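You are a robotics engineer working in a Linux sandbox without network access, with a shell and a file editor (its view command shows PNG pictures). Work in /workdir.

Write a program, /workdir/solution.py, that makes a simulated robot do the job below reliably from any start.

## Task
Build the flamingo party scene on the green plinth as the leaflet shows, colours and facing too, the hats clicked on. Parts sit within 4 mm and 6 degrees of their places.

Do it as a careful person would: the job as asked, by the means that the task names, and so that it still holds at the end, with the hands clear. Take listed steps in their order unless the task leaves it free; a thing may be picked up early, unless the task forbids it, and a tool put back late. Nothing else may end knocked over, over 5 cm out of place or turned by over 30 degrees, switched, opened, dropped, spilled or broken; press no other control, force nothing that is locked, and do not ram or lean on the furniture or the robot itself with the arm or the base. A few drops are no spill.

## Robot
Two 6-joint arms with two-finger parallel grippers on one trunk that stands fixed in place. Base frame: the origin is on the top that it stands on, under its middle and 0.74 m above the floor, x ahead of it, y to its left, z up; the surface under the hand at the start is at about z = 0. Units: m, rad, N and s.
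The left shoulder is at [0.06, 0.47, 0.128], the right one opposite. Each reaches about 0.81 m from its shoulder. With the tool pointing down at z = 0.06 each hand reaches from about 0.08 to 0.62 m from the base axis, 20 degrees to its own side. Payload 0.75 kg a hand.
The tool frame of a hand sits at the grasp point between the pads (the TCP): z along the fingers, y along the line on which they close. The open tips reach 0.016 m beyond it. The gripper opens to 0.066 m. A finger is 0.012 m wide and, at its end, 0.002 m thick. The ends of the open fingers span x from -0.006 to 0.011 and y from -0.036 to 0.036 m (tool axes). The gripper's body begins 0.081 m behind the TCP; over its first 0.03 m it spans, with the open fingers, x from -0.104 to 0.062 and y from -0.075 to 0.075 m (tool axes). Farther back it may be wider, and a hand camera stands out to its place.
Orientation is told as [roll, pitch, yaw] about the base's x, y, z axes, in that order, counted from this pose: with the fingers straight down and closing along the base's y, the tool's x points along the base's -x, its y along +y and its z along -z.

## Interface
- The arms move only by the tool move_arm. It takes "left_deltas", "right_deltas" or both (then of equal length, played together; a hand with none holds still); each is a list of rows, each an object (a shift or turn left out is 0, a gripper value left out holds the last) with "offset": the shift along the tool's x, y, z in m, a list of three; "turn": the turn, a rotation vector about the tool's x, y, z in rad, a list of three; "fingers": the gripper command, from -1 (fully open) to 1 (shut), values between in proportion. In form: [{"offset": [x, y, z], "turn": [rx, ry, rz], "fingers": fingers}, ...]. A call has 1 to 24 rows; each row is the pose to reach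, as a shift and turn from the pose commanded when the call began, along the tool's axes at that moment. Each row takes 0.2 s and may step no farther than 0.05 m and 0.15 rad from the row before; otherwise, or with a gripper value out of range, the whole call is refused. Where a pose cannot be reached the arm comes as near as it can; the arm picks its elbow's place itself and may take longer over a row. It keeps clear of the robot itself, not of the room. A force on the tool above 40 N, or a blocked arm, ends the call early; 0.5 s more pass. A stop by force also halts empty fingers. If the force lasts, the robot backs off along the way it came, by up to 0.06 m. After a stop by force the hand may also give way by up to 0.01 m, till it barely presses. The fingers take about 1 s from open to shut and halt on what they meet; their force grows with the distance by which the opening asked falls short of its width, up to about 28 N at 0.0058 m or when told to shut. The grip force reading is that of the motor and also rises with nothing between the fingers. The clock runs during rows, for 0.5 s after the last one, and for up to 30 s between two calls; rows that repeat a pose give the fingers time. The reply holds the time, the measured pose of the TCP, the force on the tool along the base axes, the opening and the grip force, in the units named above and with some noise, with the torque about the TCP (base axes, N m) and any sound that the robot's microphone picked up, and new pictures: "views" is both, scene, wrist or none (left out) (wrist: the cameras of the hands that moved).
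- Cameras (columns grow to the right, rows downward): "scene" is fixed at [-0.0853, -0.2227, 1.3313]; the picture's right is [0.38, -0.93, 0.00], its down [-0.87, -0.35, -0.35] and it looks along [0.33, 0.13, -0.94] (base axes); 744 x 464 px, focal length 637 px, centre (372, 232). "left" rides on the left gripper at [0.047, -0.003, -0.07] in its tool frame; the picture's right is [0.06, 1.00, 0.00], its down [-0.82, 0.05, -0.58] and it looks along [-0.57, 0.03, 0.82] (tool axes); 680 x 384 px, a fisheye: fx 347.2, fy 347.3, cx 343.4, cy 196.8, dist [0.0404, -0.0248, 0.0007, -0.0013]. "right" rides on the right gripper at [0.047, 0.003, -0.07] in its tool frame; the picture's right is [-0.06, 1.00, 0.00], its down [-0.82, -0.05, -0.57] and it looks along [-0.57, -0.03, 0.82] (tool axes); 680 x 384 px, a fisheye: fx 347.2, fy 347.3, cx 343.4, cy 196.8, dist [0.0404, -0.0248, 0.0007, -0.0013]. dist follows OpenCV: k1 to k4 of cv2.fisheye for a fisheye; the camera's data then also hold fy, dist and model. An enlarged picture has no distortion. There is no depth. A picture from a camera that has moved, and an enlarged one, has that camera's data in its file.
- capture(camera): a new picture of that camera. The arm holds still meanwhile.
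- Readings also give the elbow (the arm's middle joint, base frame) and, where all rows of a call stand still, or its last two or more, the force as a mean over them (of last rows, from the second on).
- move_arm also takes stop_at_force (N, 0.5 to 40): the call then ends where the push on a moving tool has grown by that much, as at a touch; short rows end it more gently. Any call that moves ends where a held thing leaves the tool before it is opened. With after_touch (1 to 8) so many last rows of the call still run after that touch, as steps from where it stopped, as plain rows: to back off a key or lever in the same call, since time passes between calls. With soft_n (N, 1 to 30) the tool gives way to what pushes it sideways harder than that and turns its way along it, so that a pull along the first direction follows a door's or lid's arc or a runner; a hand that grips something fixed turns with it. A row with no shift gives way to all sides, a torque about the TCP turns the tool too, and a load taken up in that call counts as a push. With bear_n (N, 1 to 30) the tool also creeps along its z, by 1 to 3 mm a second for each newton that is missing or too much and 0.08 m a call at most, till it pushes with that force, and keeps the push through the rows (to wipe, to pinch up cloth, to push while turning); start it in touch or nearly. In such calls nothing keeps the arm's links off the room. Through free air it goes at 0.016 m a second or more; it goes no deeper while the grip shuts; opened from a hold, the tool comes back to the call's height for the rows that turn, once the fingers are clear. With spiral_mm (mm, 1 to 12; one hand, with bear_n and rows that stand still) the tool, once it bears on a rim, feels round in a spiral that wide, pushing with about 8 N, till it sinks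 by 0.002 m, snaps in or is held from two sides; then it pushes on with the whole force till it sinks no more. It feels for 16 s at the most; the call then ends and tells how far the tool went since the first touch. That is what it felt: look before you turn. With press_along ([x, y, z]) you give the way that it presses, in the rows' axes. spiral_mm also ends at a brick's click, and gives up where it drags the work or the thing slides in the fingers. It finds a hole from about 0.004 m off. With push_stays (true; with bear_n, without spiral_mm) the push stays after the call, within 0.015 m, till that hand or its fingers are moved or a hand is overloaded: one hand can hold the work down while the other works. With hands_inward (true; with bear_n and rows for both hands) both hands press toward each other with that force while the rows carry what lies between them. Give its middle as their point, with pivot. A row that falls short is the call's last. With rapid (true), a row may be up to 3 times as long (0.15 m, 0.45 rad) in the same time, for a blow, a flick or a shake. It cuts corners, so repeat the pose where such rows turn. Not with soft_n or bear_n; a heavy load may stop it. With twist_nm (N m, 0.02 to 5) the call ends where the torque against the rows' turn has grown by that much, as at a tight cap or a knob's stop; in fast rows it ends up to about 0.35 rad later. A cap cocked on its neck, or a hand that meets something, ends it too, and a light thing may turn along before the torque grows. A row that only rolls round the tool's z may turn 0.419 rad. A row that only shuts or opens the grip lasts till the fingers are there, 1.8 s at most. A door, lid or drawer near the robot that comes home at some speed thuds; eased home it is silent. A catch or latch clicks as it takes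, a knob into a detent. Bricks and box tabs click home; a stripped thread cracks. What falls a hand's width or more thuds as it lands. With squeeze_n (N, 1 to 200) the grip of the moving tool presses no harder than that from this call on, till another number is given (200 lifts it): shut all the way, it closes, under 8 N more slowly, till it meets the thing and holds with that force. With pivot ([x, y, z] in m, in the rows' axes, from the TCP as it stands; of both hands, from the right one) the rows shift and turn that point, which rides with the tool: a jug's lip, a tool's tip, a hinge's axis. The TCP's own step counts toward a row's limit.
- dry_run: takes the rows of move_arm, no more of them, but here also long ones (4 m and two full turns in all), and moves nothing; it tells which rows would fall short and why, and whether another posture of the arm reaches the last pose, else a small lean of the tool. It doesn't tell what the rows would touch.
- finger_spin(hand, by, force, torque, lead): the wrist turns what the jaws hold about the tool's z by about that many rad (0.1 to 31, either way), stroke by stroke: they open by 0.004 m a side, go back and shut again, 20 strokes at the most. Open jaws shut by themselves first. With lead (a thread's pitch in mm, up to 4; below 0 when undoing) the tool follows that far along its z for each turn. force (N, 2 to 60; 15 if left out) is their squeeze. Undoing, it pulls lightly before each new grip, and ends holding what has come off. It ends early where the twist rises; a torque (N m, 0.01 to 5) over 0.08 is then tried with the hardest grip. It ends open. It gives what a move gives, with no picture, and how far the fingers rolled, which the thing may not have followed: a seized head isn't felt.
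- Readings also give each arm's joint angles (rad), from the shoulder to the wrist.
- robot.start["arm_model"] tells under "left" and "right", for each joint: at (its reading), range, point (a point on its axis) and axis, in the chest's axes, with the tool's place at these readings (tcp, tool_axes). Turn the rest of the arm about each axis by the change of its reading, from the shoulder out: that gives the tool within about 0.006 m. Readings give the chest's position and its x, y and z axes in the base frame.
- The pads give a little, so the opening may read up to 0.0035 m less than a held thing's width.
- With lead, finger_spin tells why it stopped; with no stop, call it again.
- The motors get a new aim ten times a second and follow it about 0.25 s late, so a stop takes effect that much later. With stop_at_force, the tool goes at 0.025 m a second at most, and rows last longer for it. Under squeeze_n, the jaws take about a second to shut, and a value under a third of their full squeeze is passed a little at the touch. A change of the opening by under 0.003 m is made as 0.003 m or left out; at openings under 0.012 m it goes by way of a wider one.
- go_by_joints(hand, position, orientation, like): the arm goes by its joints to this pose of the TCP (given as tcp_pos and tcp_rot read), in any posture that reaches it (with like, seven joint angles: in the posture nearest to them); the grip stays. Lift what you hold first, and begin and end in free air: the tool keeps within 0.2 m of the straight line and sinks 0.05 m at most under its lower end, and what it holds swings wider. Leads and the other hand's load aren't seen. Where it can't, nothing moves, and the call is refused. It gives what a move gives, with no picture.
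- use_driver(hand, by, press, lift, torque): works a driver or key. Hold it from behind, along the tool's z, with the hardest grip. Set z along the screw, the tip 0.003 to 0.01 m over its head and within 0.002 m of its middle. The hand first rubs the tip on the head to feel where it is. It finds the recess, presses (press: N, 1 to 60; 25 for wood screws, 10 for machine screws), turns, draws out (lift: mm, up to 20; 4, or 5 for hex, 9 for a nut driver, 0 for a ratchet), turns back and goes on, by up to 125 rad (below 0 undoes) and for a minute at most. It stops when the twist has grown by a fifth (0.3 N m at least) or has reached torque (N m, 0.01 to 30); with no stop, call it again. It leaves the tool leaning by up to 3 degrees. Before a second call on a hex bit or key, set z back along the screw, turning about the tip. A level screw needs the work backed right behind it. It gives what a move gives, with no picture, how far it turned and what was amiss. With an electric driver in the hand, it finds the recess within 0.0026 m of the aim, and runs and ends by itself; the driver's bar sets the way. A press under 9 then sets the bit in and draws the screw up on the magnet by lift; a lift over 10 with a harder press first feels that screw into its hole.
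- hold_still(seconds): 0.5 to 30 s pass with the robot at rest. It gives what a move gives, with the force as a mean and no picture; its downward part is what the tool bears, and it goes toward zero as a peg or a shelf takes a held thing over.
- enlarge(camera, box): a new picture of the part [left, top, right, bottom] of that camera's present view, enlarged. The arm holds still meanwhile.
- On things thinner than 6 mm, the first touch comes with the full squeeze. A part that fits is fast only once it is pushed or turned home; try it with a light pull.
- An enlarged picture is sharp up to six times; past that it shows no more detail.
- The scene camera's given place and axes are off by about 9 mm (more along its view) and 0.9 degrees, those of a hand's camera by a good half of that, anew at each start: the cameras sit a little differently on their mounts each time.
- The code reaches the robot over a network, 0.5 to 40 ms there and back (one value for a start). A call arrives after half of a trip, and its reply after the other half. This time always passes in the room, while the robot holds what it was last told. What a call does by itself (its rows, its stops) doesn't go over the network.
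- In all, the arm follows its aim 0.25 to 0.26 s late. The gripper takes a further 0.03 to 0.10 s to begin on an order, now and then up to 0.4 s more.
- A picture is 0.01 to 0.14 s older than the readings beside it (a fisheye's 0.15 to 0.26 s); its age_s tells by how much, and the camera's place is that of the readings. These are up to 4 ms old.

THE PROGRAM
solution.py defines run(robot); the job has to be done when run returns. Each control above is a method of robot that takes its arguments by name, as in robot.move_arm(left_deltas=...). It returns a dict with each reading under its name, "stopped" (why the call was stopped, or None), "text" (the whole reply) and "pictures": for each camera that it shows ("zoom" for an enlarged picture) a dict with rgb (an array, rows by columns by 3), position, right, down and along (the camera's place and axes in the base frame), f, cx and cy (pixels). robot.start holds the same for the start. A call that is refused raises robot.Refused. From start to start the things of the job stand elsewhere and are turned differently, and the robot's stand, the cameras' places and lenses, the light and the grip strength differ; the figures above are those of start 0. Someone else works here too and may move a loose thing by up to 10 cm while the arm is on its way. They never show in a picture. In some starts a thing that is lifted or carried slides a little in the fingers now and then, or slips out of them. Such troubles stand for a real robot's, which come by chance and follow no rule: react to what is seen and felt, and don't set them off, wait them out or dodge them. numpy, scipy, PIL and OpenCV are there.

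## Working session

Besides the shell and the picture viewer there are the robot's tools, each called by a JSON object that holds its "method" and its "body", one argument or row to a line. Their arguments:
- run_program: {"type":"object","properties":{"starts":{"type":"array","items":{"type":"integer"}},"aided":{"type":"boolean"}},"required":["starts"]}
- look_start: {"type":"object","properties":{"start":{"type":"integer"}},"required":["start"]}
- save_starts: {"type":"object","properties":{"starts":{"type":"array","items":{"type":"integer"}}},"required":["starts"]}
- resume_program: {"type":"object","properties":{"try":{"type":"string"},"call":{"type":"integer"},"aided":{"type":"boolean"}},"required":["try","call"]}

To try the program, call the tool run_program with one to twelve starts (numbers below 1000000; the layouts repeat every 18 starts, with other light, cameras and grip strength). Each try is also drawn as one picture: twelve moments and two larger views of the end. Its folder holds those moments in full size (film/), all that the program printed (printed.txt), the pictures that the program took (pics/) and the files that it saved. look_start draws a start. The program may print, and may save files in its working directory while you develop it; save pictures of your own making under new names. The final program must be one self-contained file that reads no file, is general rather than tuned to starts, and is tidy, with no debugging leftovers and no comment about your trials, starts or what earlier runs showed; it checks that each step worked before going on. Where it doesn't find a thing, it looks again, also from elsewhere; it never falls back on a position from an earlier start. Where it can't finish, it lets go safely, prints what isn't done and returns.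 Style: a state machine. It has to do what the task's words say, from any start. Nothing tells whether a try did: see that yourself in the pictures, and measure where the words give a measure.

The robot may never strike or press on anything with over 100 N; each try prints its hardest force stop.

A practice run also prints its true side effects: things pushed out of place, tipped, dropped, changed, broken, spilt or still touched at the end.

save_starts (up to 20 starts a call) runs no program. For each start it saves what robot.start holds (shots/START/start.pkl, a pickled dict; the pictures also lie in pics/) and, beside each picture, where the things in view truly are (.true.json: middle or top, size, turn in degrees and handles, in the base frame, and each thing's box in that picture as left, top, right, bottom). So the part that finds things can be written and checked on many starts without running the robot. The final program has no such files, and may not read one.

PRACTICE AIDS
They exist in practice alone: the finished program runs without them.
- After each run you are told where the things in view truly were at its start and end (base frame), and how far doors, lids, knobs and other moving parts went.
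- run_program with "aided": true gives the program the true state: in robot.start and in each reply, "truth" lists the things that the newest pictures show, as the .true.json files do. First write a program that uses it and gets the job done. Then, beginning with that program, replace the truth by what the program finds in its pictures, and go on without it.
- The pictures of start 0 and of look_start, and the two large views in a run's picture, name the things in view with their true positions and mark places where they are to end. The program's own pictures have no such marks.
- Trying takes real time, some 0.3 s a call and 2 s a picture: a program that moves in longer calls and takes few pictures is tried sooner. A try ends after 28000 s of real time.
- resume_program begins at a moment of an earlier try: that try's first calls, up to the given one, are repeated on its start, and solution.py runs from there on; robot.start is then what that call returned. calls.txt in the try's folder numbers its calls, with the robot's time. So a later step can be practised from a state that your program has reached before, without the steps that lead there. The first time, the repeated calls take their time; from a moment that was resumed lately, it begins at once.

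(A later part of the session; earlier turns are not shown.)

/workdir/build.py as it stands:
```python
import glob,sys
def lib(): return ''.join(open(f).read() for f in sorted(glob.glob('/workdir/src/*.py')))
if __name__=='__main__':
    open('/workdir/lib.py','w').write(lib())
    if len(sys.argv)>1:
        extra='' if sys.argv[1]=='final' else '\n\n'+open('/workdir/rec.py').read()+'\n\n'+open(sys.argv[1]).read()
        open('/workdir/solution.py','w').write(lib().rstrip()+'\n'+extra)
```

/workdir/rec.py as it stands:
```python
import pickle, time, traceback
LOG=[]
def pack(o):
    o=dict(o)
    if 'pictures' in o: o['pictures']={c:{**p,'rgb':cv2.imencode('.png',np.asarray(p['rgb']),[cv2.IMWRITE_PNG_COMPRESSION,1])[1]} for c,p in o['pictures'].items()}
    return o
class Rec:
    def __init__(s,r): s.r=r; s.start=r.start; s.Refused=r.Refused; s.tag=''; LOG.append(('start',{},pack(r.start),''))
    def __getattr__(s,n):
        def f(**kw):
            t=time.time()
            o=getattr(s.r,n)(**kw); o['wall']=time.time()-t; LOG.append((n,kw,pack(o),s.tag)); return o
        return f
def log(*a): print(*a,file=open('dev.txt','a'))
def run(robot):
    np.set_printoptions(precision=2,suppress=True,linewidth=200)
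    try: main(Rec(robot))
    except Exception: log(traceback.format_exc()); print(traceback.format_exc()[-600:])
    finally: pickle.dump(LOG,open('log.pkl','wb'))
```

View /workdir/viz/a.png

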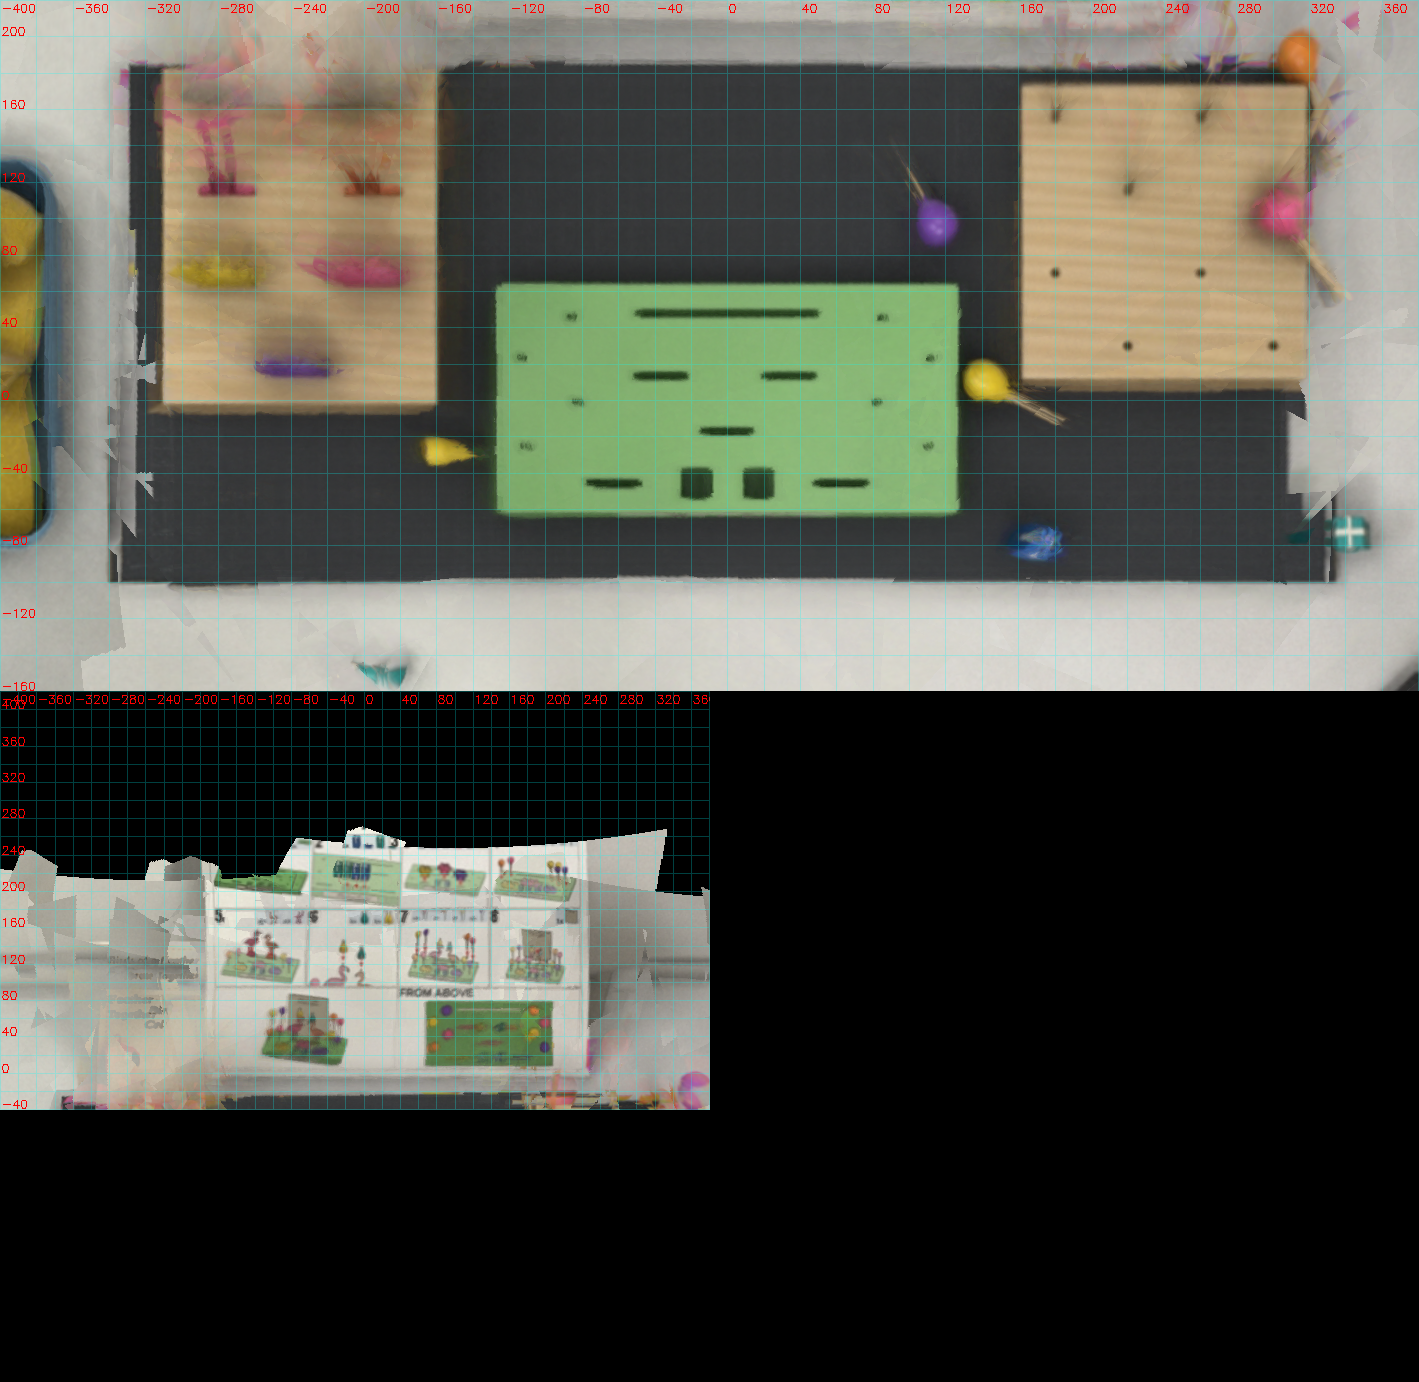

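```bash
cd /workdir && ls -la . src exp runs && wc -l src/*.py tools.py rec.py build.py
```

```text
.:
total 136
drwxr-xr-x 11 agent agent  4096 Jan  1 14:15 .
drwxr-xr-x 22 root  root   4096 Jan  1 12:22 ..
drwxr-xr-x  2 agent agent  4096 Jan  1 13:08 __pycache__
-rw-r--r--  1 agent agent   801 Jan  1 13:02 base0.py
-rw-r--r--  1 agent agent   390 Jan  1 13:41 build.py
drwxr-xr-x  2 agent agent  4096 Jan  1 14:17 cache
-rw-r--r--  1 agent agent  1549 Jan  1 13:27 cal0.py
-rw-r--r--  1 agent agent  1548 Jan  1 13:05 dev0.py
-rw-r--r--  1 agent agent  2007 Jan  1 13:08 dev1.py
drwxr-xr-x  2 agent agent  4096 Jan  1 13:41 exp
-rw-r--r--  1 agent agent  1602 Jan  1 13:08 kin0.py
-rw-r--r--  1 agent agent 15868 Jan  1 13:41 lib.py
drwxr-xr-x  2 agent agent  4096 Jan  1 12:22 pics
-rw-r--r--  1 agent agent   861 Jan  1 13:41 rec.py
drwxr-xr-x 31 agent agent  4096 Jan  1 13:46 runs
drwxr-xr-x 20 agent agent  4096 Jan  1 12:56 shots
-rw-r--r--  1 agent agent 17845 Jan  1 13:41 solution.py
drwxr-xr-x  2 agent agent  4096 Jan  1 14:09 src
drwxr-xr-x  3 agent agent  4096 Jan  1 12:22 start0
-rw-r--r--  1 agent agent   794 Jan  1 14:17 t.py
-rw-r--r--  1 agent agent  3801 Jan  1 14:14 t2.py
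-rw-r--r--  1 agent agent   576 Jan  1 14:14 t3.py
-rw-r--r--  1 agent agent  3300 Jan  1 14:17 tools.py
-rw-r--r--  1 agent agent  4080 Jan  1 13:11 vis0.py
drwxr-xr-x  2 agent agent  4096 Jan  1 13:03 viz

exp:
total 12
drwxr-xr-x  2 agent agent 4096 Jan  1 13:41 .
drwxr-xr-x 11 agent agent 4096 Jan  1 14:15 ..
-rw-r--r--  1 agent agent 1114 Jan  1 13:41 survey.py

runs:
total 124
drwxr-xr-x 31 agent agent 4096 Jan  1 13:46 .
drwxr-xr-x 11 agent agent 4096 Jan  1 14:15 ..
drwxr-xr-x  3 agent agent 4096 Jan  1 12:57 002_start1
drwxr-xr-x  4 agent agent 4096 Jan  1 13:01 003_start0
drwxr-xr-x  4 agent agent 4096 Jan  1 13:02 004_start0
drwxr-xr-x  4 agent agent 4096 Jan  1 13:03 005_start0
drwxr-xr-x  4 agent agent 4096 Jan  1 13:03 005_start7
drwxr-xr-x  4 agent agent 4096 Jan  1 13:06 006_start0
drwxr-xr-x  4 agent agent 4096 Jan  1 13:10 007_start0
drwxr-xr-x  4 agent agent 4096 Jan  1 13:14 008_start0
drwxr-xr-x  4 agent agent 4096 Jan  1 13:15 009_start0
drwxr-xr-x  4 agent agent 4096 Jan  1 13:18 010_start0
drwxr-xr-x  4 agent agent 4096 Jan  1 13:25 011_start0
drwxr-xr-x  4 agent agent 4096 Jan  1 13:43 012_start0
drwxr-xr-x  4 agent agent 4096 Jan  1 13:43 012_start1
drwxr-xr-x  4 agent agent 4096 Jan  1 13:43 012_start2
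drwxr-xr-x  4 agent agent 4096 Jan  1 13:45 013_start10
drwxr-xr-x  4 agent agent 4096 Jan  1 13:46 013_start11
drwxr-xr-x  4 agent agent 4096 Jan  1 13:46 013_start12
drwxr-xr-x  4 agent agent 4096 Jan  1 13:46 013_start13
drwxr-xr-x  4 agent agent 4096 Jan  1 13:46 013_start14
drwxr-xr-x  4 agent agent 4096 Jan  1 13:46 013_start3
drwxr-xr-x  4 agent agent 4096 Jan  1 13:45 013_start4
drwxr-xr-x  4 agent agent 4096 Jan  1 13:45 013_start5
drwxr-xr-x  4 agent agent 4096 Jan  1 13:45 013_start6
drwxr-xr-x  4 agent agent 4096 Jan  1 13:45 013_start7
drwxr-xr-x  4 agent agent 4096 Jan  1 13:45 013_start8
drwxr-xr-x  4 agent agent 4096 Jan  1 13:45 013_start9
drwxr-xr-x  4 agent agent 4096 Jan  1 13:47 014_start15
drwxr-xr-x  4 agent agent 4096 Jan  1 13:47 014_start16
drwxr-xr-x  4 agent agent 4096 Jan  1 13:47 014_start17

src:
total 40
drwxr-xr-x  2 agent agent  4096 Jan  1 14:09 .
drwxr-xr-x 11 agent agent  4096 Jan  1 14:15 ..
-rw-r--r--  1 agent agent  3652 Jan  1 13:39 a_geometry.py
-rw-r--r--  1 agent agent  4059 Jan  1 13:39 b_kinematics.py
-rw-r--r--  1 agent agent  4062 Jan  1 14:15 c_camera.py
-rw-r--r--  1 agent agent  5023 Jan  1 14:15 d_arm.py
-rw-r--r--  1 agent agent 10914 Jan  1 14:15 e_plinth.py
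  110 src/a_geometry.py
   84 src/b_kinematics.py
   92 src/c_camera.py
  110 src/d_arm.py
  217 src/e_plinth.py
   55 tools.py
   19 rec.py
    7 build.py
  694 total
```

```bash
cd /workdir && cat src/a_geometry.py src/b_kinematics.py src/c_camera.py
```

```text
import itertools
from dataclasses import dataclass, field

import cv2
import numpy as np
from scipy import ndimage
from scipy.optimize import least_squares
from scipy.spatial.transform import Rotation

MM = 1e-3
DEG = np.pi / 180
X, Y, Z = np.eye(3)
inv = np.linalg.inv
norm = np.linalg.norm


class Setback(Exception):
    """A step did not work out; the message says why."""


# ---------------------------------------------------------------- geometry
# A pose is a 4x4 matrix. Most helpers also take stacks of poses or points.

def pose(position=(0, 0, 0), axes=np.eye(3)):
    position, axes = np.asarray(position, float), np.asarray(axes, float)
    T = np.zeros(np.broadcast_shapes(position.shape[:-1], axes.shape[:-2]) + (4, 4))
    T[..., :3, :3], T[..., :3, 3], T[..., 3, 3] = axes, position, 1
    return T


def turn(axis, angle):
    """The pose turned by angle about axis 0, 1 or 2."""
    T = pose(np.zeros(np.shape(angle) + (3,)))
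    i, j = (axis + 1) % 3, (axis + 2) % 3
    T[..., i, i] = T[..., j, j] = np.cos(angle)
    T[..., j, i], T[..., i, j] = np.sin(angle), -np.sin(angle)
    return T


def from_twist(twist):
    """The pose given by a shift and a rotation vector."""
    return pose(twist[..., :3], Rotation.from_rotvec(twist[..., 3:]).as_matrix())


def to_twist(T):
    return np.concatenate([T[..., :3, 3], Rotation.from_matrix(T[..., :3, :3]).as_rotvec()], -1)


def apply(T, points):
    return np.atleast_2d(points) @ np.swapaxes(T[..., :3, :3], -1, -2) + T[..., None, :3, 3]


def shifted(T, shift):
    return pose(shift) @ T


def unit(v):
    return v / (norm(v, axis=-1, keepdims=True) + 1e-12)


def frame(z, x_hint=X):
    """Axes with the given z, and with x as near to the hint as can be."""
    z = unit(np.asarray(z, float))
    y = unit(np.cross(z, np.asarray(x_hint) + [1e-7, 2e-7, 3e-7]))
    return np.stack([np.cross(y, z), y, z], -1)


def heading(azimuth, elevation=0.0):
    azimuth, elevation = np.broadcast_arrays(azimuth, elevation)
    return np.stack([np.cos(elevation) * np.cos(azimuth),
                     np.cos(elevation) * np.sin(azimuth), np.sin(elevation)], -1)


def combinations(*choices):
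    """Every combination of the choices, as one flat array for each of them."""
    return [a.ravel() for a in np.meshgrid(*choices, indexing="ij")]


# An obstacle is a rounded box, kept as one row: centre, axes, half sizes, radius.

def box(T, half, radius=0.0):
    return np.r_[T[:3, 3], T[:3, :3].ravel(), half, radius][None]


def capsule(a, b, radius):
    a, b = np.asarray(a, float), np.asarray(b, float)
    return box(pose((a + b) / 2, frame(b - a + 1e-6 * Z)), (0, 0, norm(b - a) / 2), radius)


def moved(T, boxes):
    axes = T[:3, :3] @ boxes[:, 3:12].reshape(-1, 3, 3)
    return np.c_[apply(T, boxes[:, :3]), axes.reshape(-1, 9), boxes[:, 12:]]


def gaps(boxes, centres, radii=0.0, horizon=0.05):
    """Free distance around each ball, up to the horizon; below 0 inside an obstacle."""
    flat = centres.reshape(-1, 3).astype("f4")
    radii = np.broadcast_to(radii, centres.shape[:-1]).ravel().astype("f4")
    free = np.full(len(flat), horizon, "f4")
    reach = radii + horizon
    for row in boxes.astype("f4"):
        local = np.abs((flat - row[:3]) @ row[3:12].reshape(3, 3)) - row[12:15]
        depth = np.maximum(np.maximum(local[:, 0], local[:, 1]), local[:, 2])
        near = np.flatnonzero(depth < reach + row[15])
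        if len(near):
            distance = norm(np.maximum(local[near], 0), axis=1) + np.minimum(depth[near], 0)
            free[near] = np.minimum(free[near], distance - row[15] - radii[near])
    return free.reshape(centres.shape[:-1])


# -------------------------------------------------------------- kinematics
# Joints: waist, shoulder, elbow, forearm roll, wrist pitch, wrist roll.

SHOULDERS = {"left": np.array([0.06, 0.47, 0.128]), "right": np.array([0.06, -0.47, 0.128])}
UPPER_ARM, UPPER_BEND = np.hypot(0.3, 0.05955), np.arctan2(0.05955, 0.3)
FOREARM, HAND = 0.3, 0.1997
JOINTS_LOW = np.array([-2.9, -1.7, 0.45, -2.95, 0.25, -2.95])
JOINTS_HIGH = np.array([2.9, 1.16, 3.0, 2.95, 2.13, 2.95])
FINGERS_DOWN = np.diag([-1.0, 1.0, -1.0])
OPEN = 0.066


def forward(side, q):
    """Elbow point, wrist point and tool pose for the joint angles."""
    q = np.moveaxis(np.asarray(q), -1, 0)
    waist = pose(SHOULDERS[side]) @ turn(2, q[0])
    elbow = waist @ turn(1, q[1] + UPPER_BEND) @ pose(UPPER_ARM * Z)
    wrist = elbow @ turn(1, q[2] - UPPER_BEND) @ pose(FOREARM * Z)
    tool = wrist @ turn(2, q[3]) @ turn(1, q[4]) @ turn(2, q[5]) @ pose(HAND * Z)
    return elbow[..., :3, 3], wrist[..., :3, 3], tool


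def inverse(side, T):
    """Joint angles for the tool pose; out of reach, the elbow comes out beyond its limits."""
    w = T[..., :3, 3] - HAND * T[..., :3, 2] - SHOULDERS[side]
    waist = np.arctan2(w[..., 1], w[..., 0])
    cosine = (np.sum(w * w, -1) - UPPER_ARM ** 2 - FOREARM ** 2) / (2 * UPPER_ARM * FOREARM)
    bend = np.arccos(np.clip(cosine, -1, 1))
    lean = (np.arctan2(np.hypot(w[..., 0], w[..., 1]), w[..., 2])
            - np.arctan2(FOREARM * np.sin(bend), UPPER_ARM + FOREARM * np.cos(bend)))
    M = turn(1, -lean - bend) @ turn(2, -waist) @ T
    return np.stack([waist, lean - UPPER_BEND, bend + UPPER_BEND,
                     np.arctan2(M[..., 1, 2], M[..., 0, 2]), np.arccos(np.clip(M[..., 2, 2], -1, 1)),
                     np.arctan2(M[..., 2, 1], -M[..., 2, 0])], -1)


def joint_room(q):
    """How far the nearest joint limit is."""
    return np.minimum(q - JOINTS_LOW, JOINTS_HIGH - q).min(-1)


def read_tool(reply, side):
    axes = Rotation.from_euler("xyz", reply[side + "_tcp_rot"]).as_matrix() @ FINGERS_DOWN
    return pose(reply[side + "_tcp_pos"], axes)


# One finger, slice by slice: distance behind the TCP, its two edges along x, thickness (mm).
FINGER = np.array([[-16, -4.5, 5.5, 2], [0, -14, 9, 8], [22, -28, 14, 16], [33, -35, 23, 20],
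                   [46, -35, 23, 25], [78, -35, 22, 25]]) * MM
# The rest of the hand as boxes in the tool frame: centre, half sizes, rounding (mm).
HAND_BODY = np.array([[-7, 0, -92, 29, 76, 14, 0], [47, 0, -81, 8, 8, 8, 8],
                      [-84, 0, -117, 24, 20, 16, 8], [-35, 0, -125, 30, 20, 15, 0],
                      [0, 0, -170, 0, 0, 40, 42]]) * MM


def finger_slice(behind):
    return [np.interp(behind, FINGER[:, 0], FINGER[:, k]) for k in (1, 2, 3)]


def hand_balls(opening):
    """Balls (x, y, z, radius) in the tool frame that stand for the hand."""
    balls = []
    for behind in np.array([-15, -12, -8, -3, 3, 10, 18, 27, 38, 52, 68]) * MM:
        low, high, thickness = finger_slice(behind)
        r = thickness / 2
        for x, sign in itertools.product(np.linspace(low + r, high - r, 3), (-1, 1)):
            balls.append((x, sign * (opening / 2 + r), -behind, r + 0.04 * (behind + 0.015)))
    body = [(x, y, -91, 18) for x in (-24, 10) for y in np.linspace(-64, 64, 7)]
    body += [(47, 0, -81, 20), (-45, 0, -120, 30), (0, 0, -135, 44), (0, 0, -170, 46), (0, 0, -205, 46)]
    body += [(x, y, z, 20) for x, z in ((-98, -110), (-72, -126), (-76, -112)) for y in (-14, 14)]
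    return np.r_[balls, np.array(body) * MM]


def hand_boxes(opening):
    """The hand as obstacles, in the tool frame."""
    boxes = [box(pose(row[:3]), row[3:6], row[6]) for row in HAND_BODY]
    ends = np.array([-16, -8, 0, 10, 22, 46, 78]) * MM
    for (a, b), sign in itertools.product(zip(ends, ends[1:]), (-1, 1)):
        low, high, thickness = finger_slice(b)
        centre = ((low + high) / 2, sign * (opening + thickness) / 2, -(a + b) / 2)
        boxes.append(box(pose(centre), ((high - low) / 2, thickness / 2, (b - a) / 2)))
    return np.vstack(boxes)


# ----------------------------------------------------------------- cameras

def camera_pose(picture):
    u, _, v = np.linalg.svd(np.c_[picture["right"], picture["down"], picture["along"]])
    return pose(picture["position"], u @ v)


def to_pixels(lens, points):
    """Pixels of points given in the camera's own frame."""
    if "dist" not in lens:
        return lens["f"] * points[..., :2] / np.maximum(points[..., 2:], 1e-3) + [lens["cx"], lens["cy"]]
    r = norm(points[..., :2], axis=-1) + 1e-12
    angle = np.arctan2(r, points[..., 2])
    bent = angle * np.polyval([*lens["dist"][::-1], 1], np.minimum(angle, 1.3) ** 2)
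    return (bent / r)[..., None] * points[..., :2] * [lens["f"], lens["fy"]] + [lens["cx"], lens["cy"]]


def to_rays(lens, pixels):
    """Directions in the camera's own frame that the pixels look along."""
    d = (np.asarray(pixels, float) - [lens["cx"], lens["cy"]]) / [lens["f"], lens.get("fy", lens["f"])]
    if "dist" in lens:
        angle = bent = norm(d, axis=-1) + 1e-12
        for _ in range(5):
            angle = bent / np.polyval([*lens["dist"][::-1], 1], angle ** 2)
        d = d * (np.tan(angle) / bent)[..., None]
    return unit(np.concatenate([d, np.ones(d.shape[:-1] + (1,))], -1))


def hidden(boxes, eyes, points):
    """Whether an obstacle stands between each eye and its point."""
    eyes, points = np.broadcast_arrays(eyes, points)
    start, way = eyes.reshape(-1, 3), (points - eyes).reshape(-1, 3)
    blocked = np.zeros(len(start), bool)
    for row in boxes:
        axes, half, radius = row[3:12].reshape(3, 3), row[12:15], row[15]
        a, d = (start - row[:3]) @ axes, way @ axes + 1e-12
        t0, t1 = (-half - radius - a) / d, (half + radius - a) / d
        enter, leave = np.minimum(t0, t1).max(1).clip(0), np.maximum(t0, t1).min(1).clip(None, 1)
        hit = np.flatnonzero(enter < leave)
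        if len(hit):
            t = np.linspace(enter[hit], leave[hit], 7)[1:-1, :, None]
            outside = norm(np.maximum(np.abs(a[hit] + t * d[hit]) - half, 0), axis=-1)
            blocked[hit[outside.min(0) <= radius]] = True
    return blocked.reshape(points.shape[:-1])


class View:
    """A picture from a hand's camera. Its pose follows that arm's latest calibration."""

    def __init__(self, arm, picture):
        self.arm, self.lens, self.opening = arm, picture, arm.opening
        self.rgb = np.ascontiguousarray(picture["rgb"], "u1")
        self.size = np.array(self.rgb.shape[1::-1])
        self.reading = inverse(arm.side, camera_pose(picture) @ inv(arm.given_mount))
        self.place()

    def place(self):
        self.tool = self.arm.tool_at(self.reading + self.arm.offsets)
        self.T = self.tool @ self.arm.mount

    @property
    def eye(self):
        return self.T[:3, 3]

    def project(self, points, T=None):
        T = self.T if T is None else T
        return to_pixels(self.lens, (points - T[:3, 3]) @ T[:3, :3])

    def rays(self, pixels):
        return to_rays(self.lens, pixels) @ self.T[:3, :3].T

    def at_height(self, pixels, z):
        rays = self.rays(pixels)
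        return self.eye + rays * (z - self.eye[2]) / np.minimum(rays[..., 2:], -1e-3)

    def inside(self, pixels, border=2):
        return ((pixels > border) & (pixels < self.size - 1 - border)).all(-1)

    def covers(self, points, T=None):
        """Whether the points are in the picture and not behind the hand's own open fingers."""
        T = self.T if T is None else T
        return self.inside(self.project(points, T)) & self.arm.in_sight((points - T[:3, 3]) @ T[:3, :3])

    def sample(self, pixels, image=None):
        image = self.rgb if image is None else image
        flat = pixels.reshape(-1, 2).astype("f4")
        rows = np.pad(flat, ((0, -len(flat) % 256 or 256), (0, 0))).reshape(-1, 256, 2)
        values = cv2.remap(image, rows, None, cv2.INTER_LINEAR, borderMode=cv2.BORDER_REPLICATE)
        values = values.reshape((-1,) + image.shape[2:])[:len(flat)]
        return values.reshape(pixels.shape[:-1] + image.shape[2:]).astype("f4")
```

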